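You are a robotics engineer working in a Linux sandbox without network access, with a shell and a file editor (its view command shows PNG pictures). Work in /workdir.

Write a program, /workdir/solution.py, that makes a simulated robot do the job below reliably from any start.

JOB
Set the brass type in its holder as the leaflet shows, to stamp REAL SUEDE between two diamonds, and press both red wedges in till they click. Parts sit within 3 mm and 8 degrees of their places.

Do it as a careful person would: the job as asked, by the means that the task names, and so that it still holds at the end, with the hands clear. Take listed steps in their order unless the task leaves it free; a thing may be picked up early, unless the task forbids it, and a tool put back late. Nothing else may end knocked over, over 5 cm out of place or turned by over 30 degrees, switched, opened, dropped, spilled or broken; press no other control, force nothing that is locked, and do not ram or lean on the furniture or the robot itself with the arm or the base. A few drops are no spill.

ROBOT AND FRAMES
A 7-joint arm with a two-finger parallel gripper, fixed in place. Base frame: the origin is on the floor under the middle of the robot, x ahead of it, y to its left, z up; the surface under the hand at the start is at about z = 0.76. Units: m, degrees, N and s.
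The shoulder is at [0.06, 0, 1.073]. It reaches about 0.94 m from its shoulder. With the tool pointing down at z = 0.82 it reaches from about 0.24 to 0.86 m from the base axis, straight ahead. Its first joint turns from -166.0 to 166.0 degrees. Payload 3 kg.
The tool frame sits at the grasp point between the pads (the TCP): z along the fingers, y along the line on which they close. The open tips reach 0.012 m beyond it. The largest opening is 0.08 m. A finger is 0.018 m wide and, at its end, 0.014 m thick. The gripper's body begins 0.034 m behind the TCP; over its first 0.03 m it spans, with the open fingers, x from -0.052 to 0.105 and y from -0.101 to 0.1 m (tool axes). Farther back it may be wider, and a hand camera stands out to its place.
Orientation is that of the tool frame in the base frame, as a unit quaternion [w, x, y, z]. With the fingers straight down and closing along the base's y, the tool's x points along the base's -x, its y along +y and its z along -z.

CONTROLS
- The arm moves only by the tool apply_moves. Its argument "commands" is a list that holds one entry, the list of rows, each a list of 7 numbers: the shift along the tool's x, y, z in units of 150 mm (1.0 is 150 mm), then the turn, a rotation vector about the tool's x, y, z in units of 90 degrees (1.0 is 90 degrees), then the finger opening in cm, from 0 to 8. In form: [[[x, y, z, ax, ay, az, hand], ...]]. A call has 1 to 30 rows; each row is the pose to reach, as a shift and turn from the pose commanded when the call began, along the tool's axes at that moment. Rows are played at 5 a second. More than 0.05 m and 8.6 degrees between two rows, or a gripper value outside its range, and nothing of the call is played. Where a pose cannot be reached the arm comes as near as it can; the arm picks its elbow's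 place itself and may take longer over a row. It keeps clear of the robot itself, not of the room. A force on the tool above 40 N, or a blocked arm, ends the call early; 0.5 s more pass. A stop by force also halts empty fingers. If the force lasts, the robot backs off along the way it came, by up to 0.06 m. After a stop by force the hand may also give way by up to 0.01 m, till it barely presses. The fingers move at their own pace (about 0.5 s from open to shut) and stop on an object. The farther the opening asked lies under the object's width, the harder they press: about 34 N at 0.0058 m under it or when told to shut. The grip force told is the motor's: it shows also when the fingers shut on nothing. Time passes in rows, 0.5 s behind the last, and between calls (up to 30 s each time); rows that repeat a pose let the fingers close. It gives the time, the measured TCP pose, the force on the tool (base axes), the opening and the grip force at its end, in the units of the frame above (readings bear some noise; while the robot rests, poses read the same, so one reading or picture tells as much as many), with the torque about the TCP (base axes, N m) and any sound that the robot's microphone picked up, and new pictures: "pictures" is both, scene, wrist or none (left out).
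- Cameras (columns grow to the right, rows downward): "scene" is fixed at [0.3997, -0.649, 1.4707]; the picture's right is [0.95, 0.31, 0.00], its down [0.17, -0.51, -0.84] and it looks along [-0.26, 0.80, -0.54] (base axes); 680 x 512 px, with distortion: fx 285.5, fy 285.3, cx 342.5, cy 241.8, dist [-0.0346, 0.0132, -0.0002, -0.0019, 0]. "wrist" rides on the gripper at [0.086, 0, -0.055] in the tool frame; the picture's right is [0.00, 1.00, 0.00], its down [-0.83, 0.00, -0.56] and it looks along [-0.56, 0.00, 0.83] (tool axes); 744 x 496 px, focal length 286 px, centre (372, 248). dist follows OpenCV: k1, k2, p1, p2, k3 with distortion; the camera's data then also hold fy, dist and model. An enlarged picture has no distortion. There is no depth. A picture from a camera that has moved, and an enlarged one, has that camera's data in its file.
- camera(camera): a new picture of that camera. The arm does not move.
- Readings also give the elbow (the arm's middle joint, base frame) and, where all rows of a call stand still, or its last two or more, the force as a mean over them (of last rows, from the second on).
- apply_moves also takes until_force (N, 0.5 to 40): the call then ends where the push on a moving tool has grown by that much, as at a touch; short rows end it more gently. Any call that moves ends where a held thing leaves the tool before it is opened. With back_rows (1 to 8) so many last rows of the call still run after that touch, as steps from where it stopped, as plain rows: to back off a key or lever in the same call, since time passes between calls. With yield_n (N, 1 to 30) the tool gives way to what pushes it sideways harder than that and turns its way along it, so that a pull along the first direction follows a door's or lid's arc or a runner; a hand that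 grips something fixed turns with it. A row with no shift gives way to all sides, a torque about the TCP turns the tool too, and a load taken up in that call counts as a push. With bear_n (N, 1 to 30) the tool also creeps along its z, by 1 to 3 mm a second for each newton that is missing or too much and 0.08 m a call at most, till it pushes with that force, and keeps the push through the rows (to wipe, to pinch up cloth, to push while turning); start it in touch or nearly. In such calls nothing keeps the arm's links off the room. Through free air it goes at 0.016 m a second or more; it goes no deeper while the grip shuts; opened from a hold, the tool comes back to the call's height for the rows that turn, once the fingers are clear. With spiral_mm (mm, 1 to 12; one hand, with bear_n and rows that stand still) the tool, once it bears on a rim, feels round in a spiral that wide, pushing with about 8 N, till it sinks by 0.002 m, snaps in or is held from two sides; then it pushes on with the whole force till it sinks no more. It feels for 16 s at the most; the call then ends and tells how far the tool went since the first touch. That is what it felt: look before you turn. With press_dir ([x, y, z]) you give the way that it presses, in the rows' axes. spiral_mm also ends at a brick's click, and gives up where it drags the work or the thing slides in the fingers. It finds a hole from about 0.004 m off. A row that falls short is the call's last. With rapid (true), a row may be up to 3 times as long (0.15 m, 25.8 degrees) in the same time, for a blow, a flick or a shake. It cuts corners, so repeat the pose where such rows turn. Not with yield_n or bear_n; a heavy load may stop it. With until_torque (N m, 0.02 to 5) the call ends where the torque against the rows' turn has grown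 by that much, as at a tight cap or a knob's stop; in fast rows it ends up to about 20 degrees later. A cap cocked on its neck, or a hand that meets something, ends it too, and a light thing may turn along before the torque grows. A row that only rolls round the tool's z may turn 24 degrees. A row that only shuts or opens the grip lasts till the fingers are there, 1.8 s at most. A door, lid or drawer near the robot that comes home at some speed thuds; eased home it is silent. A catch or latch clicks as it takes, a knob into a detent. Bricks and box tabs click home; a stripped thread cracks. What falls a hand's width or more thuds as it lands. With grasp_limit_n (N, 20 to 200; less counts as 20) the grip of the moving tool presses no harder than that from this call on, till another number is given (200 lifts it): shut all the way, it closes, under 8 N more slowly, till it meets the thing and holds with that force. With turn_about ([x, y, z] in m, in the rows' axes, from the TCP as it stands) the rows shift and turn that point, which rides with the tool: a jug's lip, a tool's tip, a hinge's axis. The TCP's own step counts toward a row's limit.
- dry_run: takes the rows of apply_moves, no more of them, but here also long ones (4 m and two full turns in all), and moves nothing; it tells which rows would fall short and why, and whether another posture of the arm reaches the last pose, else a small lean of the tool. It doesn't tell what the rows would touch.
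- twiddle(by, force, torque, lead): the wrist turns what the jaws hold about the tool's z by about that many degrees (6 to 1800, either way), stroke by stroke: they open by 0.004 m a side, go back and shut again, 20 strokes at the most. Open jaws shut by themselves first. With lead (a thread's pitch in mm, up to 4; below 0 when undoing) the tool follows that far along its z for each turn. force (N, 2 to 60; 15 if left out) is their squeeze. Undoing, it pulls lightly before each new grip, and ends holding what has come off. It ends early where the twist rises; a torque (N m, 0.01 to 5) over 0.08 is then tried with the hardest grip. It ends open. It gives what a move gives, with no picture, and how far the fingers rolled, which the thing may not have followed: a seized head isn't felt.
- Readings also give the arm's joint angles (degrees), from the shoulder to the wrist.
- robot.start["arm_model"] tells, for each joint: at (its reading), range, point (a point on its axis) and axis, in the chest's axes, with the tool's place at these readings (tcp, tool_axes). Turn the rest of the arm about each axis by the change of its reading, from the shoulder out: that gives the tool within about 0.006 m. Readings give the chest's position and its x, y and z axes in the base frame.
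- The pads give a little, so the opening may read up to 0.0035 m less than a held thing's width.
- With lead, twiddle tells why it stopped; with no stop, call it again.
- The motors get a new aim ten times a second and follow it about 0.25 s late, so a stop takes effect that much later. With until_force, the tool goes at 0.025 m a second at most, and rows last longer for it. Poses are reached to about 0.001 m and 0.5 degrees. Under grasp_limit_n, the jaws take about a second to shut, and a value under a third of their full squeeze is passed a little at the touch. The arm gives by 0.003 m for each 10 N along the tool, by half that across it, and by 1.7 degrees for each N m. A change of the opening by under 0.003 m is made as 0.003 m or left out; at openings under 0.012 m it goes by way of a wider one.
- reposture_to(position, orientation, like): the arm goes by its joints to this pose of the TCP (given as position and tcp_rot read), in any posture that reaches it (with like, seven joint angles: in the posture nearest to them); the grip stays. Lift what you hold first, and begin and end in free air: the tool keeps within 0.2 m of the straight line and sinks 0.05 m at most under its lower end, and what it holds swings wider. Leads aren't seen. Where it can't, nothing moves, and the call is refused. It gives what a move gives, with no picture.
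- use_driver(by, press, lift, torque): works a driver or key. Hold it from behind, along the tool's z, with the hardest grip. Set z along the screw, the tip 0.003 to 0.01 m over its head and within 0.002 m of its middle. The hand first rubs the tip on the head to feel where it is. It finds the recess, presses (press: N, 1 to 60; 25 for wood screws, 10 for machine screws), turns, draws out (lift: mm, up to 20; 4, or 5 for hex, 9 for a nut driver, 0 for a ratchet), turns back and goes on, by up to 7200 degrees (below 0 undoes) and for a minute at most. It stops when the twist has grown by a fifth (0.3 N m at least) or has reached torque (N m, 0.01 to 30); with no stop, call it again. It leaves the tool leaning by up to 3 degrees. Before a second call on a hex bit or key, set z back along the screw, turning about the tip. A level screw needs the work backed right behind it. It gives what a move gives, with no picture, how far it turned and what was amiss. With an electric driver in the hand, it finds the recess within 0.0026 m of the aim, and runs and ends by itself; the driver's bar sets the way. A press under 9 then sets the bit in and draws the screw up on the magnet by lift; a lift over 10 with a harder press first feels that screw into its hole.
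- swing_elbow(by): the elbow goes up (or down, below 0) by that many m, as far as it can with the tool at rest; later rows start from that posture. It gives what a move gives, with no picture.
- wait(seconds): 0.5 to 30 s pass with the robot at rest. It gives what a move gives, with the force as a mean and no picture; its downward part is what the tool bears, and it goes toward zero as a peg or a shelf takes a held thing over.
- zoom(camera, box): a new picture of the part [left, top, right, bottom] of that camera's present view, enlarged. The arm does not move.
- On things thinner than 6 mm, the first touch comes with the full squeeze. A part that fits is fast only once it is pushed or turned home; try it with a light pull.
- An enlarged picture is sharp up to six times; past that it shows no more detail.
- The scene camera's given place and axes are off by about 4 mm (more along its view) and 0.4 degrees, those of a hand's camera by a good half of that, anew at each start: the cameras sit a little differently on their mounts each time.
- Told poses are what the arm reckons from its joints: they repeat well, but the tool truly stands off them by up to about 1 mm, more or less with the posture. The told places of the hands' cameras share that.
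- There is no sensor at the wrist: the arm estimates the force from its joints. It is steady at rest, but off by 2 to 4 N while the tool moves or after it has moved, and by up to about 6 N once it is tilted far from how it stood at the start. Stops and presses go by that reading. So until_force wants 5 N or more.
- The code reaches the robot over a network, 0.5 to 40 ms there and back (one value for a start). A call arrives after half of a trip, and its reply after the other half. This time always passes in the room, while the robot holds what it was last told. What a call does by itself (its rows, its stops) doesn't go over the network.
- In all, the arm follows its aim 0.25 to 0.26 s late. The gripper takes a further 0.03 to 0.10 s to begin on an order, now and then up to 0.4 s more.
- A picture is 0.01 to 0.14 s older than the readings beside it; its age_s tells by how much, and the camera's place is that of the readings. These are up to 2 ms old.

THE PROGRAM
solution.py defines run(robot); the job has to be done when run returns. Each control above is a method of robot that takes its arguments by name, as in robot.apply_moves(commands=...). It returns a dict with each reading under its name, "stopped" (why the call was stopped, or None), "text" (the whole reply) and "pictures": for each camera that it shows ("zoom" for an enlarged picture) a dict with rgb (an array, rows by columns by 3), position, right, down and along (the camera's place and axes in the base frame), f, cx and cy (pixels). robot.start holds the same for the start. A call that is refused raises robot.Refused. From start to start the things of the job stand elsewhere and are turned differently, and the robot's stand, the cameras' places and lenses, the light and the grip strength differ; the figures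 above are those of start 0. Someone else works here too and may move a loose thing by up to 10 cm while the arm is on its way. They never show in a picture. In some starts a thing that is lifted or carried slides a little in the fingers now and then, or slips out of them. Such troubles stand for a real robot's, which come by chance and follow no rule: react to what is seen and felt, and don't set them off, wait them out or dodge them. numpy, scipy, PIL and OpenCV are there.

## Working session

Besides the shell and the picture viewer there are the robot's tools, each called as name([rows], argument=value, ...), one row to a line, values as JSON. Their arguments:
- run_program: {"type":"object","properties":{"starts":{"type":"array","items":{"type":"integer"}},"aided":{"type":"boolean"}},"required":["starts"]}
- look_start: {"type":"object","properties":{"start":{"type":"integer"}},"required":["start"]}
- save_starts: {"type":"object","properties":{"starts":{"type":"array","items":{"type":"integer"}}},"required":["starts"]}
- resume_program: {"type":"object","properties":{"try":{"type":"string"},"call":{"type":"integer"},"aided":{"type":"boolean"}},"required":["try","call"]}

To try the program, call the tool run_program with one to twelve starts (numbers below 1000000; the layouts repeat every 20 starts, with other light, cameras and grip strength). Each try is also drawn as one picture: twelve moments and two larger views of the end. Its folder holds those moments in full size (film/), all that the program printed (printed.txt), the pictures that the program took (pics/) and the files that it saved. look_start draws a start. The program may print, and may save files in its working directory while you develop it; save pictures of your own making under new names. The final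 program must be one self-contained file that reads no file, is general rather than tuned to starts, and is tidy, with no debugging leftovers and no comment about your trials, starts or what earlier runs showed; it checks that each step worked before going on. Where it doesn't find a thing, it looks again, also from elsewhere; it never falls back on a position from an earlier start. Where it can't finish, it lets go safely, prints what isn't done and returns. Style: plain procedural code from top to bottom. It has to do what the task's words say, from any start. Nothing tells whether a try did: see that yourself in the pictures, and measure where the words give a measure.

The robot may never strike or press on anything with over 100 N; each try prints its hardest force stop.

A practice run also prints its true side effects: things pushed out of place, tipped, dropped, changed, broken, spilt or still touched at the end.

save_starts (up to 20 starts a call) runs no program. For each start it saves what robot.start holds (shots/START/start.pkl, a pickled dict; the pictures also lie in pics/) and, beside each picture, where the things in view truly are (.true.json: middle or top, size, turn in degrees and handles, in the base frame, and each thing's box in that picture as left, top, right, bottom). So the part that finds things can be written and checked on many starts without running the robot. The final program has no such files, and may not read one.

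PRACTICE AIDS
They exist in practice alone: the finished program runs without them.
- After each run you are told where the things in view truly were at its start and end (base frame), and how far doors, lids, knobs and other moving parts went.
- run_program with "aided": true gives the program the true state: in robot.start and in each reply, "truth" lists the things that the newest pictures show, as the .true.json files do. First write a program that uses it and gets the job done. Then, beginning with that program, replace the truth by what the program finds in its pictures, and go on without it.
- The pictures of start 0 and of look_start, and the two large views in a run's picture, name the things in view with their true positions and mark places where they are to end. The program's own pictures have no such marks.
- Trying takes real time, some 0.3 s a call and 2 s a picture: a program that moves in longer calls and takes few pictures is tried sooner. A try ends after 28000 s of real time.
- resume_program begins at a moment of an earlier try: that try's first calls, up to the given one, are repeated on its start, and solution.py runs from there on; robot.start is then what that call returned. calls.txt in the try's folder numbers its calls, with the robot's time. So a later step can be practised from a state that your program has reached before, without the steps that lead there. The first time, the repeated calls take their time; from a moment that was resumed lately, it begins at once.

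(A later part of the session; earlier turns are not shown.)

```bash
cd /workdir && cat src/e_pieces.py
```

```text
# ---------------------------------------------------------------- seeing the pieces

STANDING, RESTS = np.eye(3), (turn(X, 180), turn(X, 90), turn(Y, 90))
PLAUSIBLE, CERTAIN, LEVEL_FOR_SURE = 0.55, 1.1, 1.2


def furniture(job):
    return [placed(body, job["holder"]) for body in HOLDER + [HANDLE]]


def body_of(piece):
    return placed(BOXES[piece["name"]], piece["pose"])


def foot_of(piece):
    axes, middle = piece["pose"]
    return middle[2] - np.abs(axes[2]) @ SIZES[piece["name"]] / 2


def tilt_of(piece):
    return np.degrees(np.arccos(min(np.abs(piece["pose"][0][2]).max(), 1)))


def pieces_but(job, left_out=None):
    """The loose pieces and those that are set, each with its name and pose."""
    in_row = [{"name": name, "pose": compose(job["holder"], pose)} for name, pose in zip(ROW, job["set"])]
    return in_row + [piece for piece in job["loose"] if piece is not left_out]


def held_piece(job, tool=None):
    return {"name": job["held"]["name"], "pose": compose(tool or job["tool"], job["held"]["grip"])}


def colour_cues(job, view):
    """Three maps from -1 to 1: how brassy each pixel is next to the board's wood, how red, and how much of either."""
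    red, green, blue = np.moveaxis(np.log((view["image"] + 8) / (job["wood"] + 8)), -1, 0)
    brassy = np.clip((np.minimum(green - blue, red - blue) - 0.2) / 0.12, -1, 1)
    ruddy = np.clip((np.minimum(red - green, 0.85 - (green - blue)) - 0.4) / 0.15, -1, 1)
    return np.array([np.minimum(brassy, -ruddy), ruddy, np.maximum(brassy, ruddy)], np.float32)


def covered(view, bodies, margin=0.0):
    """The pixels that the bodies take up, with a margin in mm."""
    mask = np.zeros(view["image"].shape[:2], np.uint8)
    for body in bodies:
        if (to_local(view["pose"], body["corners"])[:, 2] > 5).all():
            hull = cv2.convexHull(np.rint(project(view, body["corners"])).astype(np.int32))
            cv2.fillConvexPoly(mask, hull, 1)
            cv2.polylines(mask, [hull], True, 1, 1 + int(2 * margin * pixels_per_mm(view, body["corners"][0])))
    return mask > 0


def levels_under(job, point):
    """The heights, over the board, of the surfaces that a piece at this point may rest on."""
    on_board = np.abs(to_local(job["board"], point)[:2]) - BOARD_HALF
    along, y = to_local(job["holder"], point)[:2]
    x, y = abs(along), abs(y)
    levels = [-BOARD_THICK] if on_board.max() > 2 else []
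    if on_board.max() < 3 and max(x - HOLDER_HALF[0], y - HOLDER_HALF[1]) > 2:
        levels.append(0.0)
    if max(x - HOLDER_HALF[0], y - HOLDER_HALF[1]) < 3:
        levels.append(HOLDER_TOP)
    if x < CHANNEL_HALF[0] and y < 5:
        levels.append(FLOOR)
    if x < CHANNEL_HALF[0] and y < 11 and any(abs(along - pose[1][0]) < 9 for pose in job["set"]):
        levels.append(FLOOR + SIZES["type"][2] / 2 + FACE)
    return levels


@lru_cache(maxsize=None)
def face_pattern(name, grain):
    """A type's face out to 12 mm from its middle: the letter 1, the dark ground 0, at grain mm per pixel."""
    half = round(12 / grain)
    fine = np.zeros(((2 * half + 1) * 8,) * 2, np.uint8)
    cv2.fillPoly(fine, [np.rint((loop / grain + half + 0.5) * 8 - 0.5).astype(np.int32) for loop in OUTLINES[name]], 1)
    coarse = cv2.resize(fine.astype(np.float32), None, fx=1 / 8, fy=1 / 8, interpolation=cv2.INTER_AREA)
    return cv2.GaussianBlur(coarse, (0, 0), 0.7)


def read_face(view, pose, reach, turns, grain):
    """The letter that fits best within reach of the pose's face, after one of the turns: (match, name, pose)."""
    best = -1.0, "type", pose
    play, half = round(reach / grain), round(12 / grain)
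    for angle in turns:
        frame = pose[0] @ turn(Z, angle), pose[1]
        eye = to_local(frame, view["pose"][1])
        parallax = np.clip(RELIEF * eye[:2] / max(eye[2] - FACE, 1), -3, 3)
        low, high = np.rint((parallax + np.outer([-1, 1], [5.2, 7.2])) / grain).astype(int)
        xs, ys = (np.arange(first - play, last + play + 1) * grain for first, last in zip(low, high))
        face = np.ascontiguousarray(sample(view["image"], project(view, plane_grid(frame, xs, ys, FACE)))[..., 1])
        for name in GLYPHS:
            pattern = face_pattern(name, grain)[half + low[1]:half + high[1] + 1, half + low[0]:half + high[0] + 1]
            _, match, _, at = cv2.minMaxLoc(cv2.matchTemplate(face, pattern, cv2.TM_CCOEFF_NORMED))
            if match > best[0]:
                best = match, name, (frame[0], to_world(frame, np.r_[np.subtract(at, play) * grain, 0]))
    return best


def standing_letter(view, point, screens):
    """The upright type near a point at the height of its middle: (match, name, pose)."""
    match, name, pose = read_face(view, (np.eye(3), point), 13, np.arange(0, 360, 7.5), 0.5)
    if match < 0.6:
        return match, name, pose
    pose = fit([view], SHAPES[name], pose, (1, 1, 0, 0, 0, 4), lattice((0.6, 2), (0.6, 2), 0, 0, 0, (4.5, 3)),
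               screens, spacing=3)[0]
    return read_face(view, pose, 0.6, (0, 180), 0.2)


def likeness(view, point, share, matches, overlap):
    """A score for a fitted piece, from how much of its edges was found and how well its colour fills it."""
    length = sum(len(match[1]) for match in matches) * 4 / pixels_per_mm(view, point)
    return 0.3 + (share - 0.3) * np.sqrt(length / 100) + 0.5 * overlap


def plain_piece(view, cue, name, axes, point, screens, floor):
    """Fits a piece, resting with these axes but for its yaw, to colour and edges: (score, pose)."""
    scale = min(1.0, 2.0 / pixels_per_mm(view, point))
    half = int(30 * scale * pixels_per_mm(view, point))
    offsets = np.arange(-half, half + 1) / scale
    middle = project(view, point)
    patch = sample(cue, middle + np.stack(np.meshgrid(offsets, offsets), -1))
    found, lying = [], abs(axes[2, 2]) < 0.5
    for yaw in np.arange(0, 360 if lying else 180, 7.5):
        pose, size = (turn(Z, yaw) @ axes, point), int(0.62 * half)
        shape = np.zeros((2 * size + 1, 2 * size + 1), np.float32)
        face_shows = to_local(pose, view["pose"][1])[2] > FACE
        for body, value in zip(SHAPES[name], (1, 0)[:1 + face_shows]):
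            corners = np.maximum(to_world(pose, body["corners"]), [-np.inf, -np.inf, floor])
            outline = np.rint(((project(view, corners) - middle) * scale + size) * 16).astype(np.int32)
            cv2.fillConvexPoly(shape, cv2.convexHull(outline), value, shift=4)
        _, total, _, at = cv2.minMaxLoc(cv2.matchTemplate(patch, shape, cv2.TM_CCORR))
        overlap = (total + shape.sum()) / (shape.sum() + max(shape.sum(), np.maximum(patch, 0).sum()))
        found.append((total, yaw, middle + (np.array(at) + size - half) / scale, overlap))
    ray = unit(point - view["pose"][1])
    search = lattice((2.5 / max(-ray[2], 0.35), 6), (2, 4), 0, 0, 0, (6, 3))
    best = -1.0, None
    for _, yaw, pixel, overlap in sorted(found, key=lambda entry: -entry[0])[:4]:
        for flip in (0, 180) if lying else (0,):
            pose = turn(Z, yaw + flip) @ axes, on_level(view, pixel, point[2])
            pose, share, matches = fit([view], SHAPES[name], pose, (3, 1.5, 0.2, 0, 0, 5), search, screens,
                                       turn(Z, heading(ray)), 4)
            score = likeness(view, point, share, matches, overlap)
            if score > best[0]:
                best = score, pose
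    return best


@lru_cache(maxsize=None)
def attitudes():
    """All the ways, some 12 degrees apart, in which a box can be turned and look different."""
    ups = [turn(Z, swing) @ turn(Y, slope) @ Z for slope in np.linspace(0, 90, 8)
           for swing in np.linspace(-90, 90, 1 + int(15 * np.sin(np.radians(slope))))]
    return np.array([turn(Z, yaw) @ turning(up, Z) for up in ups for yaw in range(0, 360, 12)])


def outline_guesses(view, cue, name, point):
    """Poses near the point, in any attitude, at which a piece's box lies best on the picture's edges."""
    grain, middle = pixels_per_mm(view, point) / 2, project(view, point)
    grid = middle + grain * np.stack(np.meshgrid(*[np.arange(-70, 71)] * 2), -1)
    patch = sample(cv2.GaussianBlur(view["image"], (0, 0), 0.1 + grain / 2), grid)
    down, right = np.gradient(patch, axis=(0, 1)) / (patch.mean(-1, keepdims=True) + 40)
    across = [np.linalg.norm(down * np.cos(a) - right * np.sin(a), axis=-1) for a in np.arange(12) * np.pi / 12]
    sharp = np.maximum(across - 2 * np.roll(across, 6, 0), 0) ** 2
    maps = ndimage.gaussian_filter(ndimage.maximum_filter(sharp / (sharp + 0.04 ** 2), (1, 2, 2)), (0, 1, 1)) - 0.3
    maps = np.vstack([maps, cv2.blur(sample(cue, grid), (9, 9))[None]]).astype(np.float32)
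    windows = np.lib.stride_tricks.sliding_window_view(maps, (53, 53), (1, 2))[..., ::2, ::2]
    body, turns = BOXES[name], attitudes()
    corners = (project(view, point + body["corners"] @ turns.transpose(0, 2, 1)) - middle) / grain + 44
    facing = (view["pose"][1] - point) @ turns @ body["planes"][:, :3].T + body["planes"][:, 3] > 0
    scores = 0
    for a, b, one, other in body["edges"]:
        run = corners[:, b] - corners[:, a]
        slant = np.rint(np.arctan2(run[:, 1], run[:, 0]) / np.pi * 12).astype(int) % 12
        weight = (np.linalg.norm(run, axis=1) * (facing[:, one] | facing[:, other])).astype(np.float32)
        for part in (0.12, 0.37, 0.63, 0.88):
            x, y = np.rint(corners[:, a] + part * run).astype(int).clip(0, 88).T
            scores += weight[:, None, None] * windows[slant, y, x]
    for x, y in np.rint(22 + corners / 2).astype(int).clip(0, 88).transpose(1, 2, 0):
        scores += 12 * windows[12, y, x]
    for k in np.argsort(-scores.max((1, 2)))[:24]:
        row, column = np.unravel_index(scores[k].argmax(), scores[k].shape)
        yield turns[k], on_level(view, middle + grain * (2 * np.array([column, row]) - 26), point[2])


def loose_fit(view, name, pose, screens):
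    """Fits a piece that may be off in all six freedoms."""
    ray = pose[1] - view["pose"][1]
    search = lattice((1.2, 2), (1.2, 2), (0.06 * min(np.linalg.norm(ray), 200), 1), (8, 1), (8, 1), (5, 2))
    return fit([view], SHAPES[name], pose, (2, 2, 5, 10, 10, 6), search, screens, turning(Z, ray), 4)


def leaning_pieces(view, cue, name, point, screens):
    """The best fits, as (score, pose), of a piece in any attitude to the edges near a point."""
    def scored(guess):
        pose, share, matches = loose_fit(view, name, guess, screens)
        inside, near = (covered(view, [placed(BOXES[name], pose)], margin) for margin in (0, 12))
        overlap = (cue[inside] + 1).sum() / (1 + inside.sum() + max(inside.sum(), np.maximum(cue[near], 0).sum()))
        return likeness(view, point, share, matches, overlap), pose

    rough = sorted(map(scored, outline_guesses(view, cue, name, point)), key=lambda entry: -entry[0])
    return [scored((pose[0] @ turn(X, flip), pose[1])) for _, pose in rough[:5] for flip in (0, 180)]


def leaning_letters(view, point, screens):
    """Fits, as (score, name, pose), of a type near the point whose face is turned toward the camera."""
    facing = turning(Z, view["pose"][1] - point)
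    for slope, axis in ((0, X), (28, X), (-28, X), (28, Y), (-28, Y)):
        match, name, pose = read_face(view, (facing @ turn(axis, slope), point), 13, np.arange(0, 360, 7.5), 0.5)
        if match > 0.7:
            pose, share, _ = loose_fit(view, name, loose_fit(view, name, pose, screens)[0], screens)
            match, name, pose = read_face(view, pose, 0.6, (0, 180), 0.2)
            if match > 0.8 and share > 0.45:
                yield match + share, name, pose


def identify(job, view, pixel, others):
    """The piece that shows at a pixel, as its name, pose and how well that fits; or None."""
    base = job["holder"][1][2]
    hand, solids = screens_in(job, view), [body_of(piece) for piece in others]
    screens = furniture(job) + solids + hand
    levels = {level for z in (0, 35) for dx, dy in ((0, 0), (6, 6), (6, -6), (-6, 6), (-6, -6))
              for level in levels_under(job, on_level(view, pixel, base + z) + [dx, dy, 0])}
    best = {"score": PLAUSIBLE}

    def offer(score, name, pose, may_lean=False):
        """Keeps a better fit if the piece can be there: resting on a surface, or leaning on something."""
        piece = {"name": name, "pose": pose, "score": score}
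        core = to_world(pose, np.mgrid[-1:2, -1:2, -1:2].reshape(3, -1).T * (SIZES[name] / 2 - 3))
        gap = min(clearance(body, core).min() for body in furniture(job) + solids)
        above = min((foot_of(piece) - base - level for level in levels_under(job, pose[1])), key=abs, default=99)
        rests = tilt_of(piece) < 6 and abs(above) < 3.5
        if rests:
            piece["pose"] = pose[0], on_level(view, project(view, pose[1]), pose[1][2] - above)
        if score > best["score"] and gap > -1 and (rests or may_lean and gap < 9):
            best.update(piece)

    for level in levels:
        match, name, pose = standing_letter(view, on_level(view, pixel, base + level + 11), screens)
        if match > 0.8:
            pose, share, _ = fit([view], SHAPES[name], pose, (0.5, 0.5, 0.1, 0, 0, 1), None, screens, spacing=3)
            if share > 0.45:
                offer(match + share, name, pose)
    if "name" in best:
        return best
    point = on_level(view, pixel, base + (HOLDER_TOP + 5 if HOLDER_TOP in levels else 10))
    view = shrunk(view, 6 / pixels_per_mm(view, point))
    pixel, scale = project(view, point), pixels_per_mm(view, point)
    cues, free = colour_cues(job, view), ~covered(view, solids + furniture(job)[-1:] + hand, 1)
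    near = free & (np.hypot(*(np.indices(free.shape)[::-1] - pixel[:, None, None])) < 9 * scale)
    areas = [(cue[near] > 0.5).sum() / scale ** 2 for cue in cues]
    is_red = int(areas[1] > areas[0])
    cue = np.where(free, cues[is_red], np.float32(0))
    names = (("spacer", "type"), ("wedge",))[is_red] if areas[2] > 8 else ()
    for level, name in product(levels, names):
        for axes in (STANDING, *RESTS)[name == "type":4 - is_red]:
            middle = on_level(view, pixel, base + level + np.abs(axes[2]) @ SIZES[name] / 2)
            score, pose = plain_piece(view, cue, name, axes, middle, screens,
                                      base + (HOLDER_TOP if level == FLOOR else level))
            offer(score, name, pose)
    if best["score"] < LEVEL_FOR_SURE:
        for score, name, pose in leaning_letters(view, point, screens):
            offer(score - 0.3, name, pose, may_lean=True)
        for name in names:
            for score, pose in leaning_pieces(view, cue, name, point, screens):
                offer(score - 0.1, name, pose, may_lean=True)
    return best if "name" in best else None


def unexplained(job, view, pieces, margin=2.5):
    """The middles of brassy or red patches that none of the pieces accounts for, largest first."""
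    known = [body_of(piece) for piece in pieces] + furniture(job)[-1:] + screens_in(job, view)
    mask = (colour_cues(job, view)[2] > 0.7) & ~covered(view, known, margin)
    labels, count = ndimage.label(ndimage.binary_opening(mask))
    depth, spots = ndimage.distance_transform_edt(mask), []
    for label, area in enumerate(np.bincount(labels.ravel())[1:], 1):
        pixel = np.array(np.unravel_index(np.where(labels == label, depth, 0).argmax(), mask.shape)[::-1], float)
        point = on_level(view, pixel, job["holder"][1][2] + 8)
        area /= pixels_per_mm(view, point) ** 2
        if 11 < area < 1500 and not hidden(job["leaflet"], view["pose"][1], point[None])[0]:
            spots.append((area, point))
    return [point for _, point in sorted(spots, key=lambda spot: -spot[0])]


def note_new_pieces(job, view, wanted):
    """Takes a closer look at whatever the view shows in the wanted region that is not yet known."""
    count, tried = len(job["loose"]), []
    close = view
    for _ in range(30):
        known = pieces_but(job) + ([dict(held_piece(job), name="any")] if job["held"] else [])
        spots = [spot for spot in unexplained(job, view, known)
                 if wanted(spot) and all(np.linalg.norm(spot - other) > 7 for other in tried)]
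        if not spots:
            break
        sharpest = 6 * job["lens"]["f"] / to_local(view["pose"], spots[0])[2]
        scale = pixels_per_mm(close, spots[0])
        if scale < min(0.9 * sharpest, 4) or not in_picture(close, project(close, spots[0]), 22 * scale):
            close = look(job, spots[:1], 28)
        piece = identify(job, close, project(close, spots[0]), known)
        if piece:
            job["loose"].append(piece)
        else:
            tried.append(spots[0])
    return len(job["loose"]) > count
```

```bash
cd /workdir && cat src/f_plan.py
```

```text
# ---------------------------------------------------------------- room for the hand, routes and grips

GRIP_HEIGHT, CARRY_HEIGHT = 23.8, 68.0
DRAG = 32.0
TIPPINGS = (47, -34), (43, -34), (39, -34), (-33, 46), (-29, 46)


def boxes_around(job, pieces):
    """The corners and face planes of the furniture (the first four) and of the pieces."""
    boxes = ([placed(body, job["holder"]) for body in (HOLDER_BLOCK, HANDLE)]
             + [placed(body, job["board"]) for body in (BOARD, BENCH)] + [body_of(piece) for piece in pieces])
    return np.array([body["corners"] for body in boxes]), np.array([body["planes"] for body in boxes])


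def gaps_to(body, pose, boxes):
    """The least distance from a body at a pose to each of the boxes."""
    corners, planes = boxes
    from_body = (to_local(pose, corners) @ body["planes"][:, :3].T + body["planes"][:, 3]).min(1).max(1)
    from_boxes = (planes[..., :3] @ to_world(pose, body["corners"]).T + planes[..., 3:]).min(2).max(1)
    return np.maximum(from_body, from_boxes)


def wrist_balls(tool):
    """The middles of balls of 55 mm radius that make up the wrist and the forearm's end."""
    up = -tool[0][:, 2]
    knuckle = tool[1] + KNUCKLE * up
    span, out = np.linalg.norm(knuckle - SHOULDER), unit(knuckle - SHOULDER)
    along = np.clip((UPPER_ARM ** 2 - FOREARM ** 2 + span ** 2) / (2 * span), -UPPER_ARM, UPPER_ARM)
    elbow = SHOULDER + along * out + np.sqrt(UPPER_ARM ** 2 - along ** 2) * unit(Z - out[2] * out)
    side = unit(np.cross(up, elbow - knuckle))
    wrist = knuckle + WRIST_OFFSET * np.cross(side, up)
    arm = unit(elbow - wrist)
    return np.array([knuckle + 25 * up, knuckle - 25 * up, knuckle - 65 * up, (knuckle + wrist) / 2 + 22 * side,
                     wrist + 30 * side, wrist - 25 * side, wrist - 75 * side,
                     wrist + 70 * arm - 50 * side, wrist + 140 * arm - 40 * side])


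def distance_to_obstacles(job, points):
    cells = (to_local(job["board"], points) - ROOM_LOW) / CELL
    inside = np.clip(cells, 0, np.array(job["distances"].shape) - 1)
    near = ndimage.map_coordinates(job["distances"], inside.T, order=1)
    return np.hypot(near, CELL * np.linalg.norm(cells - inside, axis=1))


def room(job, stop, opening, boxes):
    """How much room the hand has in a stance: 1 is just enough, 3 is plenty."""
    tool = pose_of(stop)
    needs = np.where(np.arange(len(boxes[0])) < 4, 0.5, 1.5)
    fingers, balls = finger_bodies(round(opening)), wrist_balls(tool)
    tips = to_world(tool, np.vstack([body["corners"] for body in fingers]))
    return min(3.0, distance_to_obstacles(job, to_world(tool, HAND_POINTS)).min() / 8,
               (distance_to_obstacles(job, tips).min() + 2.5) / 8, (distance_to_obstacles(job, balls).min() - 55) / 6,
               (balls[:, 2].min() - 55 - job["board"][1][2]) / 40,
               min((gaps_to(body, tool, boxes) / needs).min() for body in fingers),
               min(gaps_to(body, tool, boxes).min() for body in HAND) / 2.5)


def lean(stop):
    """How far the hand leans toward the shoulder, which brings the wrist near to flipping over."""
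    return tool_axes(stop[1], stop[2])[:, 2] @ unit((stop[0] - SHOULDER) * [1, 1, 0])


def suits_arm(stop):
    """Whether a stance is within the arm's length and the wrist's play, and far enough from a flip."""
    x, y, z = to_local(pose_of(stop), SHOULDER)
    stretch = np.hypot(np.hypot(x, y) - WRIST_OFFSET, z + KNUCKLE)
    twist = abs(stop[1] - heading(stop[0] - SHOULDER) - WRIST_MIDDLE)
    return stretch < ARM_LENGTH and twist < WRIST_PLAY and lean(stop) < 0.3


def stance_of(pose):
    axes, position = pose
    return (position, yaw_near(heading(axes[:, 1]) - 90, position),
            float(np.degrees(np.arctan2(axes[2, 0], -axes[2, 2]))))


def at_height(stop, z):
    return np.r_[stop[0][:2], z], stop[1], stop[2]


def hover_over(job, stop):
    return at_height(stop, max(job["holder"][1][2] + CARRY_HEIGHT, stop[0][2] + 30))


def lane(job, start, end):
    """Two points by way of which a carried piece passes least over places where its fall would do harm."""
    holder = job["holder"]
    xs, ys = np.arange(-450, 451, 5.0), np.arange(-250, 251, 5.0)
    ground = plane_grid(holder, xs, ys, 15)
    x, y = np.meshgrid(xs, ys)
    harm = 1 + 12 * np.exp(-(x ** 2 + (y + 48) ** 2) / 28 ** 2) + 4 * (np.hypot(x, y - np.clip(y, -113, -30)) < 22)
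    harm += (np.abs(x) < HOLDER_HALF[0]) * ((np.abs(y) < HOLDER_HALF[1] + 8) + 4 * (np.abs(y) < 12))
    harm += 6 * (distance_to_obstacles(job, ground.reshape(-1, 3)).reshape(x.shape) < 45)
    for piece in job["loose"]:
        apart = np.linalg.norm((ground - piece["pose"][1])[..., :2], axis=-1)
        harm += (4 if piece["name"] in ROW else 14) * np.exp(-(apart / 20) ** 2)
    nodes = np.array([to_local(holder, start)[:2], *product(range(-300, 301, 25), range(-116, 41, 17)),
                      to_local(holder, end)[:2]])
    cells = np.rint((np.linspace(nodes[:, None], nodes, 40) - [xs[0], ys[0]]) / 5).astype(int)
    length = np.linalg.norm(nodes[:, None] - nodes, axis=-1)
    cost = length * harm[cells[..., 1].clip(0, len(ys) - 1), cells[..., 0].clip(0, len(xs) - 1)].mean(0)
    cost += 15 * (length > 0)
    best = np.unravel_index((cost[0, :, None] + cost + cost[:, -1]).argmin(), cost.shape)
    return to_world(holder, np.c_[nodes[list(best)], [0, 0]])


def route(job, stop):
    """Stances that lead to stop, over the pieces and clear of what stands around."""
    start = at_height(stance(job), max(job["aim"][1][2], job["holder"][1][2] + CARRY_HEIGHT))
    boxes, opening = boxes_around(job, pieces_but(job)), max(job["opening"], job["width"])
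    enough = 0.95 * min(2, room(job, start, opening, boxes), room(job, stop, opening, boxes))
    hub = to_world(job["board"], [0, -30, 0])
    turnings = [(start[0], stop[0]), (start[0], start[0]), (stop[0], stop[0]), (hub, hub)]
    detours = [[(begin, *start[1:]), (finish, *stop[1:])] for begin, finish in turnings]
    if job["held"]:
        vias = lane(job, start[0], stop[0])
        legs = np.linalg.norm(np.diff([start[0], *vias, stop[0]], axis=0)[:, :2], axis=1) + 0.1
        detours = [[(via, *(np.array(start[1:]) * (1 - part) + np.array(stop[1:]) * part))
                    for via, part in zip(vias, parts)] for parts in (legs.cumsum() / legs.sum(), (0, 1), (0, 0))
                   ] + detours
    if abs(start[2]) + abs(stop[2]) > 8:
        detours = [way for detour in detours for way in (detour, [(place, yaw, 0.0) for place, yaw, _ in detour])]
    best, most = (-np.inf, None), max(lean(start), lean(stop), 0.1) + 0.03
    for lift, detour in product((0, 30, 80, 260), detours):
        top = max(start[0][2], stop[0][2], job["holder"][1][2] + CARRY_HEIGHT + lift)
        stops = [start, *(at_height(step, top) for step in (start, *detour, stop)), stop]
        stops = [b for a, b in zip([stance(job)] + stops, stops) if np.abs(np.r_[a] - np.r_[b]).max() > 0.3]
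        steps = [step for a, b in zip([start] + stops, stops) for step in between(a, b, 20)]
        least = min((min(room(job, step, opening, boxes), 3 if lean(step) < most else 0.6) for step in steps),
                    default=enough)
        if least >= enough:
            return stops
        best = max(best, (least, stops), key=lambda entry: entry[0])
    if best[0] < 0.5:
        raise GiveUp("there is no clear way for the hand")
    return best[1]


def within_reach(job, stop):
    """Asks the arm whether it can turn level to over this stance, and go down to it."""
    here, hover = stance(job), hover_over(job, stop)
    stops = [here, hover, stop] if abs(hover[1] - here[1]) < 20 else [here, (*here[:2], 0), (*hover[:2], 0), stop]
    path = [step for a, b in zip(stops, stops[1:]) for step in between(a, b, 60)[::-5][::-1]]
    return "row" not in job["robot"].dry_run(commands=[rows_to(job, path)])["text"].partition("fall short")[2]


def lowest_point(body, axes):
    return (body["corners"] @ axes[2]).min()


def cost_of(grip):
    return grip["cost"]


def feasible(job, piece, ways):
    """Those of the ways to take a piece that leave the hand room, each with its opening and full cost."""
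    boxes, found = boxes_around(job, pieces_but(job, piece)), []
    for way in ways:
        stop, least = way["stop"], 1 if way["purpose"] in ("set", "tip") else 0.5
        openings = [(way["width"] + 10, 0), (way["width"] + 5, 0.7)] if "width" in way else [(0, 0)]
        for opening, penalty in openings if suits_arm(stop) else ():
            space = room(job, stop, opening, boxes)
            if space >= least and room(job, hover_over(job, stop), opening, boxes) >= least:
                cost = way["cost"] + penalty + 3 / space + abs(stop[1] - job["yaw"]) / 300
                found.append({"pose": piece["pose"], **way, "cost": cost, "space": space, "piece": piece,
                              "opening": opening})
    return found


def on_holder(job, piece):
    return (np.abs(to_local(job["holder"], piece["pose"][1])[:2]) < HOLDER_HALF).all()


def flat_sides(piece):
    """For each pair of sides that the pads can take: the piece's axis across them, and a way along them."""
    axes = piece["pose"][0]
    return [(k, sign * np.cross(axes[:, k], Z)) for k in np.flatnonzero(np.abs(axes[2]) < 0.75) for sign in (1, -1)]


def useful_grips(job, piece, goal):
    """Grips with which to "set" a piece down as the goal has it, or to "tip" it toward standing.

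    To set it, the pads stay behind the side that will meet its neighbour. To tip it, the hand leans
    over its head as it takes it, and the other way as it puts it down.
    """
    name, (axes, middle) = piece["name"], piece["pose"]
    size, ways = SIZES[name], []
    if tilt_of(piece) > 6:
        return []
    if axes[2, 2] > 0.9 and name == goal["name"]:
        boxes = boxes_around(job, [other for other in job["loose"] if other is not piece])
        for yaw in (0, 180):
            tool = tool_axes(yaw), np.array([size[0] / 2 - PAD_HALF - 0.9, 0, GRIP_HEIGHT - size[2] / 2])
            final = stance_of(compose(goal["pose"], tool))
            if suits_arm(final) and room(job, final, size[1] + 6, boxes) >= 1:
                poses = [(axes @ turn(Z, twist), middle) for twist in ALIKE.get(name, (0,))]
                ways += [{"purpose": "set", "cost": 0.0, "stop": stance_of(compose(pose, tool)), "width": size[1],
                          "pose": pose} for pose in poses]
    for k, headward in flat_sides(piece):
        if headward @ axes[:, 2] > 0.9 or axes[2, 2] < -0.9:
            place = np.r_[(middle + headward * (18 - np.abs(headward @ axes) @ size / 2))[:2], foot_of(piece) + 17.2]
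            ways += [{"purpose": "tip", "cost": 3 + (81 - abs(first - last)) / 8, "width": size[k], "release": last,
                      "stop": (place, yaw_near(heading(headward * first), place), first)} for first, last in TIPPINGS]
    return feasible(job, piece, ways)


def moving_grips(job, piece, skews, shifts):
    """Grips with which to "move" a piece as it is, askew to its sides and off its middle by as much as given."""
    (axes, middle), foot, ways = piece["pose"], foot_of(piece), []
    rim = job["holder"][1][2] + HOLDER_TOP + 0.4 if on_holder(job, piece) else foot
    tips = max(2 * middle[2] - foot - 10.5 - tilt_of(piece) / 8, foot + 2.2, rim)
    for (k, along), skew, shift, pitch in product(flat_sides(piece), skews, shifts, (0, 15, -15, 28, -28, 40)):
        yaw = yaw_near(heading(along) + skew, middle)
        slant = tool_axes(yaw, pitch)
        place = middle - 4 * slant[:, 2] + shift * turn(Z, yaw)[:, 0]
        place[2] = tips - lowest_point(finger_bodies(0)[0], slant)
        cost = abs(pitch) / 30 + abs(skew) / 12 + abs(shift) / 6 + 2 * (k == 2) + 5 * abs(axes[2, k])
        ways.append({"purpose": "move", "cost": cost, "stop": (place, yaw, pitch), "release": pitch,
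                     "width": np.abs(slant[:, 1] @ axes) @ SIZES[piece["name"]]})
    return feasible(job, piece, ways)


def drags(job, piece):
    """Ways to "drag" a piece out of a tight spot, with the shut fingertips on its top."""
    (axes, middle), boxes = piece["pose"], boxes_around(job, pieces_but(job, piece))

    def openness(pull):
        gaps = [np.delete(gaps_to(BOXES[piece["name"]], (axes, middle + part * pull), boxes), [2, 3]).min()
                for part in (0.2, 0.5, 1)]
        return np.minimum(gaps, 25) @ [3, 1.5, 1] + min(distance_to_obstacles(job, (middle + pull)[None])[0], 60)

    pull = max((DRAG * turn(Z, angle)[:, 0] for angle in range(0, 360, 20)), key=openness)
    ways = []
    for yaw, pitch, ahead in product(range(0, 360, 30), (0, 20, -20, 40, -33), (0, 4, 8, 12)):
        slant = tool_axes(yaw, pitch)
        touch = np.r_[(middle + ahead * unit(pull))[:2], 2 * middle[2] - foot_of(piece) - 1]
        stop = stance_of((slant, touch - slant @ [-PAD_HALF * np.sign(pitch), 0, TIP]))
        if suits_arm(stop) and room(job, (stop[0] + pull, *stop[1:]), 0, boxes) >= 1:
            ways.append({"purpose": "drag", "cost": ahead / 2 + abs(pitch) / 15, "stop": stop, "pull": pull})
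    return feasible(job, piece, ways)


def grips_in_turn(job, pieces, goal, stuck):
    """Lists of grips on the pieces, from the most useful to the last resort; only that, if they are stuck."""
    if not stuck:
        yield [grip for piece in pieces for grip in useful_grips(job, piece, goal)]
        for skews, shifts in (((0,), (0, -5, 5)), ((-40, -28, -14, 14, 28, 40), (0, -4, 4, -8, 8))):
            yield [grip for piece in pieces for grip in moving_grips(job, piece, skews, shifts)]
    yield [grip for piece in pieces for grip in drags(job, piece)]


def free_spots(job, boxes):
    """Places on the board that are well away from everything, the freest and nearest first."""
    board, chosen = job["board"], []
    spots = plane_grid(board, np.arange(-280, 281, 10.0), np.arange(-80, 81, 10.0)).reshape(-1, 3)
    free = np.array([np.delete(gaps_to(BOXES["type"], (board[0], spot + 11 * Z), boxes), [2, 3]).min()
                     for spot in spots])
    away = np.linalg.norm(spots - board[1], axis=1) + np.linalg.norm(spots - job["aim"][1], axis=1)
    for k in np.argsort(away / 60 - np.minimum(free, 38)):
        if free[k] > 14 and all(np.linalg.norm(spots[k] - other) > 25 for other in chosen):
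            chosen.append(spots[k])
    return chosen


def parkings(job, held, pitch, goal):
    """Stances that put the held piece down on the board, with the piece as it then rests and its next grips.

    Those come first from which it can be set, or tipped further.
    """
    name = goal["name"] if held["name"] == "type" and goal["name"] in GLYPHS else held["name"]
    boxes, others = boxes_around(job, pieces_but(job)), []
    for spot in free_spots(job, boxes):
        handy = []
        for yaw in heading(job["board"][0][:, 0]) + np.arange(0, 360, 45):
            slant = tool_axes(yaw, pitch)
            axes = slant @ held["grip"][0]
            middle = spot - Z * lowest_point(SHAPES[name][0], axes)
            stop = stance_of((slant, middle - slant @ held["grip"][1]))
            space = room(job, stop, job["width"] + 9, boxes) if suits_arm(stop) else 0
            if space >= 1:
                down = np.abs(axes[2]).argmax()
                level = turning(axes[:, down] * np.sign(axes[2, down]), Z)
                piece = {"name": name, "pose": (level @ axes, spot + Z * SIZES[name][down] / 2)}
                then = sorted((grip for grip in useful_grips(job, piece, goal) if grip["space"] > 1.2), key=cost_of)
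                cost = sum(map(cost_of, then[:1])) + 3 / space + abs(stop[1] - job["yaw"]) / 300
                piece["name"] = held["name"]
                (handy if then or name != goal["name"] else others).append((cost, stop, piece, then[:2]))
        yield from (entry[1:] for entry in sorted(handy, key=lambda entry: entry[0]))
    yield from (entry[1:] for entry in others)
```

```bash
cd /workdir && cat src/g_job.py
```

```text
# ---------------------------------------------------------------- handling the pieces

SQUEEZE, TOUCH, HARDEST_PRESS = 20, 9, 38
WEDGE_PROUD = 2.0


def off_by(job, stop):
    """The most, in mm or degrees, by which the tool is off this stance."""
    return np.abs(np.r_[stop] - np.r_[stance(job)]).max()


def reach(job, stop, **options):
    """Goes to a stance, and again if the tool came to rest off it. Tells whether it got there."""
    for _ in range(3):
        if not follow(job, [stop], **options):
            return False
        if off_by(job, stop) < 0.1:
            break
    return off_by(job, stop) < 1.8


def travel(job, stop):
    stops = route(job, stop)
    arrived = not stops or follow(job, stops, pace=20 if job["held"] else 35)
    return arrived and (off_by(job, stop) < 0.4 or reach(job, stop))


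def rise(job):
    follow(job, [at_height(stance(job), max(job["aim"][1][2], job["holder"][1][2] + CARRY_HEIGHT))], pace=10)


def straighten_arm(job):
    """If the wrist has flipped over or the elbow has swung out, takes up the plain posture again, high up."""
    roll, bend = job["reading"]["joint angles"][4:6]
    outward = unit((job["tool"][1] - SHOULDER) * [1, 1, 0])
    swung = np.cross(outward, np.array(job["reading"]["elbow"]) * 1000 - SHOULDER)[2]
    if bend > -5 and abs(roll) < 60 + 2 * abs(job["pitch"]) and abs(swung) < 150:
        return
    place = to_world(job["board"], [0, -60, LOOKOUT_HEIGHT])
    follow(job, [at_height(stance(job), place[2]), (place, job["yaw"], job["pitch"])])
    job["yaw"] = yaw = heading(place - SHOULDER)
    x, y, z, w = Rotation.from_matrix(tool_axes(yaw)).as_quat().tolist()
    note_reading(job, job["robot"].reposture_to(position=(place / 1000).tolist(), orientation=[w, x, y, z],
                                                like=[yaw, 0, 0, 100, 0, 80, 0]))


def survey(job, thorough=False):
    """Makes the list of loose pieces anew, from high over the bench; if thorough, from more sides."""
    straighten_arm(job)
    job["loose"] = []
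    board = job["board"]
    stations = [(-250, -150, 0), (0, -150, 0), (250, -150, 0)]
    if to_local(board, job["aim"][1])[0] > 0:
        stations.reverse()
    if thorough:
        stations += [(330, -40, 0), (110, -20, 0), (-110, -20, 0), (-330, -40, 0), (-120, 60, -90), (120, 60, 90)]
    for x, y, swing in stations:
        yaw = heading(board[0][:, 1]) + swing
        place = to_world(board, [x, y, SURVEY_HEIGHT]) + CAMERA[1][0] * turn(Z, yaw)[:, 0]
        if not travel(job, (place, yaw_near(yaw, place), 0.0)):
            continue
        half = 260 if thorough else 150
        region = to_world(board, [(x + dx, y, 0) for dx in (-half, half) for y in (-150, 170)])

        def wanted(spot):
            local = to_local(board, spot)
            return abs(local[0] - x) < half and abs(local[1]) < BOARD_HALF[1] + half - 60

        note_new_pieces(job, look(job, region), wanted)


def inspect(job, piece):
    """Looks at a piece and its surroundings from near by. Returns it as it is now, or None if it is gone."""
    view = look(job, piece["pose"][1][None], 23)
    fresh = identify(job, view, project(view, piece["pose"][1]), pieces_but(job, piece))
    job["loose"] = [other for other in job["loose"] if other is not piece]
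    if not fresh:
        return None
    job["loose"].append(fresh)
    if np.linalg.norm(fresh["pose"][1] - piece["pose"][1]) > 8:
        return dict(fresh)
    note_new_pieces(job, look(job), lambda spot: np.linalg.norm(spot - fresh["pose"][1]) < 50)
    return fresh


def ready_for(job, grip):
    """Whether the hand is over this grip and has seen the piece from there."""
    return grip["piece"] is job["inspected"] and off_by(job, hover_over(job, grip["stop"])) < 10


def best_grip(job, goal, stuck):
    """The cheapest grip on what is in the way on the holder, else on what is, or may be, the goal's piece."""
    name, loose = goal["name"], job["loose"]
    in_the_way = sorted((piece for piece in loose if on_holder(job, piece)),
                        key=lambda piece: to_local(job["holder"], piece["pose"][1])[0])
    brass = [piece for piece in loose if piece["name"] in ("type", "spacer") and name != "wedge"]
    groups = [[piece] for piece in in_the_way] + [
        [piece for piece in loose if piece["name"] == name],
        [piece for piece in brass if piece["name"] == "type" and name in GLYPHS or piece.get("score", 2) < CERTAIN]]
    for group in groups:
        for grips in grips_in_turn(job, group, goal, stuck):
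            for grip in sorted(grips, key=lambda grip: grip["cost"] - 1.2 * ready_for(job, grip))[:25]:
                if within_reach(job, grip["stop"]):
                    return grip
    return None


def approach(job, goal, stuck):
    """Brings the hand over a piece, with a grip that rests on a look taken from there."""
    job["inspected"], searches = None, 0
    for attempt in range(16):
        if job["inspected"] is None:
            straighten_arm(job)
        grip = best_grip(job, goal, stuck)
        if grip is None:
            searches += 1
            if searches > 3:
                break
            survey(job, thorough=searches > 1)
            continue
        job["opening"] = grip["opening"]
        if ready_for(job, grip):
            return grip
        seen_thrice = attempt - searches > 2 and grip["piece"] is job["inspected"]
        job["inspected"] = None
        if travel(job, hover_over(job, grip["stop"])):
            if seen_thrice:
                return grip
            job["inspected"] = inspect(job, grip["piece"])
            if job["inspected"] is None:
                survey(job)
    raise GiveUp("no %s was found that the hand can take" % goal["name"])


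def drag(job, grip):
    """Sets the shut fingertips on a piece and draws it along to where there is more room."""
    stop = grip["stop"]
    set_fingers(job, 0, 6)
    reach(job, hover_over(job, stop))
    if follow(job, [at_height(stop, stop[0][2] + 12)], pace=6, until_force=TOUCH):
        follow(job, [at_height(stop, stop[0][2] - 5)], pace=1, loaded=True, until_force=TOUCH - 2)
    go(job, job["aim"][1] + grip["pull"] - 2 * Z, pace=3, loaded=True, until_force=2 * TOUCH)
    rise(job)


def still_held(job):
    return job["width"] > 8 and "left" not in (job["reading"]["stopped"] or "")


def pick(job, grip):
    """Takes the piece and lifts it. Tells whether it is in the hand."""
    stop, piece = grip["stop"], grip["piece"]
    reach(job, hover_over(job, stop))
    if not (reach(job, at_height(stop, stop[0][2] + 14), pace=10, until_force=TOUCH)
            and reach(job, stop, pace=4, until_force=TOUCH)):
        rise(job)
        return False
    in_hand = compose(inverse(job["tool"]), grip["pose"])
    in_hand[1][1] = 0
    set_fingers(job, 0, 8, loaded=True, grasp_limit_n=SQUEEZE)
    if abs(job["width"] + 0.6 - grip["width"]) > 2.5 and (grip["purpose"] == "set" or job["width"] < 8):
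        set_fingers(job, grip["opening"], 4)
        rise(job)
        return False
    job["loose"] = [other for other in job["loose"] if other is not piece]
    job["held"] = {"name": piece["name"], "grip": in_hand, "from": stop}
    rise(job)
    return still_held(job)


def check_grip(job):
    """Measures how the piece sits between the fingers. Returns the picture, or None if that fails."""
    held = job["held"]
    view = look(job, held_piece(job)["pose"][1][None], 23)
    tool, screens = tool_in(view), screens_in(job, view)
    axes, middle = held["grip"]
    across = axes[:, np.abs(axes[1]).argmax()]
    squared = Rotation.align_vectors([Y * np.sign(across[1])], [across])[0]
    guesses = [(squared.as_matrix() @ axes, middle)]
    if squared.magnitude() > np.radians(4):
        guesses += [(turn(squared.as_rotvec(degrees=True), part) @ axes, middle) for part in (0, 0.25, 0.5, 0.75)]
    best = 0.0, None
    for twist, guess in product((0, 12, -12, 24, -24, 36, -36), guesses):
        start = compose(tool, compose((turn(Y, twist), 7 * (Z - turn(Y, twist) @ Z)), guess))
        pose, share, _ = fit([view], SHAPES[held["name"]], start, (3, 0.4, 3, 1, 6, 1),
                             lattice((6, 15), (0.8, 2), (6, 15), 0, (6, 3), 0), screens, tool[0])
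        best = max(best, (share, pose), key=lambda entry: entry[0])
        if share > 0.62:
            break
    if best[0] < 0.4:
        return None
    held["grip"] = compose(inverse(tool), best[1])
    return view


def let_go(job, opening):
    """Takes the load off the tool, opens the fingers and lifts the hand."""
    if job["reading"]["stopped"]:
        go(job, job["aim"][1] + 1.5 * Z, pace=1)
    job["held"] = None
    set_fingers(job, opening, 5)
    rise(job)


def lower(job, stop):
    """Brings the held piece down, slowly at the end, and no farther than its first firm touch."""
    return (follow(job, [at_height(stop, stop[0][2] + 6)], pace=5, until_force=TOUCH)
            and follow(job, [stop], pace=1.5, loaded=True, until_force=TOUCH))


def put_down(job, stop, piece):
    """Lowers the held piece onto the board under this stance and lets go. Tells whether it got there."""
    axes, middle = held_piece(job, pose_of(stop))["pose"]
    drop = middle[2] + lowest_point(SHAPES[piece["name"]][0], axes) - job["board"][1][2]
    lower(job, at_height(stop, stop[0][2] - min(drop, 1.0)))
    if not still_held(job):
        return False
    let_go(job, job["width"] + 9)
    job["loose"].append(piece)
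    return True


def put_back(job):
    """Returns the held piece to where it was taken from."""
    stop = job["held"]["from"]
    if travel(job, hover_over(job, stop)):
        lower(job, stop)
    let_go(job, job["width"] + 6)


def take_stock(job):
    """After a mishap: empties the hand and looks where everything is now."""
    if job["held"] and still_held(job):
        put_back(job)
    job["held"], job["opening"], job["mishap"] = None, 30, True
    rise(job)
    survey(job)


def park(job, pitch, goal):
    """Puts the held piece down on a free part of the board. Tells whether it got there."""
    for _ in range(5):
        for stop, piece, then in parkings(job, job["held"], pitch, goal):
            if within_reach(job, stop) and (not then or any(within_reach(job, grip["stop"]) for grip in then)):
                break
        else:
            return False
        if not travel(job, hover_over(job, stop)) or not still_held(job):
            return False
        check_grip(job)
        if not note_new_pieces(job, look(job), lambda seen: np.linalg.norm(seen - piece["pose"][1]) < 50):
            return put_down(job, stop, piece)
    return False


def fetch(job, goal):
    """Gets the goal's piece upright into the hand, first freeing it or standing it up if need be."""
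    misses = 0
    for _ in range(24):
        grip = approach(job, goal, stuck=misses == 3)
        if grip["purpose"] == "drag":
            drag(job, grip)
            take_stock(job)
            misses = 0
        elif not pick(job, grip):
            misses += 1
            if job["held"]:
                take_stock(job)
        elif grip["purpose"] == "set":
            return
        elif park(job, grip["release"], goal):
            misses = 0
        else:
            take_stock(job)
    raise GiveUp("the %s could not be taken upright" % goal["name"])


# ---------------------------------------------------------------- setting the row

def refit_holder(job, views):
    """Measures anew from near by where the channel runs. Tells whether it is still about where it was."""
    pieces = pieces_but(job) + ([held_piece(job)] if job["held"] else [])
    screens = screens_in(job, views[0]) + [body_of(piece) for piece in pieces]
    pose, share, _ = fit(views, HOLDER, job["holder"], (0, 1.5, 0.15, 0, 0, 0.5),
                         lattice(0, (3, 8), 0, 0, 0, (1, 3)), screens, job["holder"][0])
    if share > 0.35:
        job["holder"] = pose
    return share > 0.35


def insert(job, index):
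    """Lowers the held piece into the channel a little off its neighbour and slides it up. Tells whether it is in."""
    name, held = ROW[index], job["held"]
    gap, rest = (0.0, WEDGE_PROUD) if name == "wedge" else (2.0, 0.3)

    def stance_for(aside, above):
        piece = compose(job["holder"], (np.eye(3), SLOTS[index] - aside * X + above * Z))
        return stance_of(compose(piece, inverse(held["grip"])))

    for _ in range(4):
        if not travel(job, stance_for(gap, 30)) or not still_held(job):
            return False
        before = held["grip"]
        view = check_grip(job)
        if not refit_holder(job, [look(job)] + ([view] if view else [])):
            put_back(job)
            get_bearings(job)
            return False
        pad = to_local(held["grip"], [(x, 0, z) for x in (-PAD_HALF, PAD_HALF) for z in (-5, TIP)])
        overhang = max(pad[:, 0].max() - SIZES[name][0] / 2, 0)
        if view is None or overhang > 1.2 or abs(stance_for(0, 0)[2]) > 8:
            return False
        if np.linalg.norm(held["grip"][1] - before[1]) > 3 or np.trace(held["grip"][0] @ before[0].T) < 2.995:
            continue
        if (reach(job, stance_for(gap, 26), pace=4)
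                and follow(job, [stance_for(gap, 14)], pace=4, loaded=True, until_force=TOUCH)
                and follow(job, [stance_for(gap, rest)], pace=1.5, loaded=True, until_force=TOUCH)
                or still_held(job) and to_local(job["holder"], held_piece(job)["pose"][1])[2] < SLOTS[index][2] + 3):
            if gap:
                follow(job, [at_height(stance_for(0, rest), max(job["aim"][1][2], stance_for(0, rest)[0][2]))],
                       pace=0.6, loaded=True)
            let_go(job, SIZES[name][1] + 6)
            return True
        rise(job)
        gap *= 1.5
    return False


def sits_in_place(job, index, view, proud=0.0, leeway=1.8):
    """The pose in the holder of the piece at this place of the row, if it sits well there; else None."""
    name, holder = ROW[index], job["holder"]
    neighbours = [piece for k, piece in enumerate(pieces_but(job)) if k != index or index >= len(job["set"])]
    screens = furniture(job) + screens_in(job, view) + [body_of(piece) for piece in neighbours]
    pose, share, _ = fit([view], SHAPES[name], compose(holder, (np.eye(3), SLOTS[index] + proud * Z)),
                         (2, 0.5, 0.1, 0, 0, 1), lattice((3.5, 12), (0.6, 2), 0, 0, 0, 0), screens, holder[0], 4)
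    local = compose(inverse(holder), pose)
    if name in GLYPHS:
        match, read, turned = read_face(view, pose, 0.6, ALIKE.get(name, (0, 180))[:2 - (name in ALIKE)], 0.2)
        share *= match > 0.7 and read == name and turned[0][:, 0] @ pose[0][:, 0] > 0
    if share < 0.4 or abs(local[1][0] - SLOTS[index][0]) > leeway:
        return None
    return local[0], np.r_[local[1][:2], SLOTS[index][2]]


def check_row(job):
    """Reads the row from above. Returns the first place whose piece does not sit well, or None."""
    holder = job["holder"]
    place = to_world(holder, [0, -35, 140])
    travel(job, (place, yaw_near(heading(holder[0][:, 1]), place), 0.0))
    view = look(job, holder_corners(holder), 5)
    pose, share, _ = fit([view], HOLDER, holder, (2, 2, 0.1, 0, 0, 0.5), lattice((3, 6), (3, 6), 0, 0, 0, (1, 2)),
                         screens_in(job, view) + [body_of(piece) for piece in pieces_but(job)], holder[0])
    if share < 0.35:
        get_bearings(job)
        return check_row(job)
    job["holder"] = pose
    for index in range(len(job["set"])):
        if index % 5 == 0:
            view = look(job, to_world(pose, np.array(SLOTS[index:index + 5]) + 10 * Z), 12)
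        seat = sits_in_place(job, index, view, leeway=2.6)
        if seat is None:
            return index
        job["set"][index] = seat
    return None


def press_wedge(job, index):
    """Pushes the wedge down with the shut fingertips, a little at a time. Tells whether it clicked."""
    top = SLOTS[index] + [3 * np.sign(SLOTS[index][0]), 0, SIZES["wedge"][2] / 2 + WEDGE_PROUD + TIP]
    stop = to_world(job["holder"], top), job["yaw"], 0.0
    set_fingers(job, 0, 6)
    reach(job, at_height(stop, stop[0][2] + 12), pace=8)
    reach(job, at_height(stop, stop[0][2] + 2), pace=3)
    idle, clicked = job["reading"]["contact_force"][2], False
    for depth in np.arange(2, 26, 2.0):
        moved = follow(job, [at_height(stop, stop[0][2] - depth)], pace=1.5, loaded=True)
        clicked = bool(job["reading"].get("heard"))
        if clicked or not moved or job["reading"]["contact_force"][2] - idle > HARDEST_PRESS - 5:
            break
    follow(job, [at_height(stop, stop[0][2] + 8)], pace=4)
    rise(job)
    return clicked


def set_piece(job, index):
    """Gets the right piece into this place of the row, and presses it home if it is a wedge."""
    wedge = ROW[index] == "wedge"
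    for _ in range(12):
        goal = {"name": ROW[index], "pose": compose(job["holder"], (STANDING, SLOTS[index]))}
        fetch(job, goal)
        if insert(job, index):
            view = look(job, goal["pose"][1][None] + 8 * Z, 24)
            seat = sits_in_place(job, index, view, WEDGE_PROUD * wedge)
            if seat and (not wedge or press_wedge(job, index) or press_wedge(job, index)):
                job["set"].append(seat)
                return
        elif job["held"] and still_held(job) and park(job, 0.0, goal):
            continue
        take_stock(job)
    raise GiveUp("the %s would not go into its place" % ROW[index])


def restore(job, home):
    """Stands a spare letter on its old place again, if a falling piece has upset it."""
    for _ in range(5):
        for piece in job["loose"]:
            axes, shift = compose(inverse(home["pose"]), piece["pose"])
            if piece["name"] == home["name"] and np.linalg.norm(shift) < 35 and (
                    abs(axes[0, 0]) if home["name"] == "O" else axes[0, 0]) > np.cos(np.radians(20)):
                return
        fetch(job, home)
        stop = stance_of(compose(home["pose"], inverse(job["held"]["grip"])))
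        if travel(job, hover_over(job, stop)) and still_held(job):
            put_down(job, stop, home)
        take_stock(job)
    raise GiveUp("the spare %s could not be stood on its place again" % home["name"])


def get_bearings(job):
    job["opening"] = 80
    find_holder(job)
    calibrate(job)
    find_board(job)
    scan_room(job)
    survey(job)


def withdraw(job):
    """Sets down whatever is in the hand, right under it if there is no way back, and lifts the hand clear."""
    if job["held"] and still_held(job):
        try:
            put_back(job)
        except GiveUp:
            lower(job, at_height(stance(job), BENCH_LEVEL + GRIP_HEIGHT))
            let_go(job, job["width"] + 6)
    go(job, at_height(stance(job), max(job["aim"][1][2], BENCH_LEVEL + 100))[0])


def run(robot):
    job = {"robot": robot, "aim": (np.eye(3), np.zeros(3)), "yaw": 0.0, "pitch": 0.0, "opening": 80,
           "mount": np.zeros(6), "lens": make_view(robot.start["pictures"]["wrist"]),
           "set": [], "loose": [], "held": None, "mishap": False}
    note_reading(job, robot.start)
    try:
        get_bearings(job)
        spares = [piece for piece in job["loose"] if piece["name"] in GLYPHS and piece["name"] not in ROW]
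        for _ in range(3):
            while len(job["set"]) < len(ROW) - 1:
                set_piece(job, len(job["set"]))
            fault = check_row(job)
            if not fault:
                break
            del job["set"][fault:]
            survey(job)
        else:
            raise GiveUp("the row would not stay in place")
        set_piece(job, len(ROW) - 1)
        if job["mishap"]:
            survey(job)
            for home in spares:
                restore(job, home)
        fault = check_row(job)
        if fault is None:
            print("Done: the row is set and both wedges have clicked.")
        else:
            print("Not done: piece %d from the right (%s) does not sit well." % (fault + 1, ROW[fault]))
    except (GiveUp, robot.Refused) as trouble:
        print("Not done: %s. Still to set: %s." % (trouble, ", ".join(ROW[len(job["set"]):]) or "nothing"))
        withdraw(job)
```

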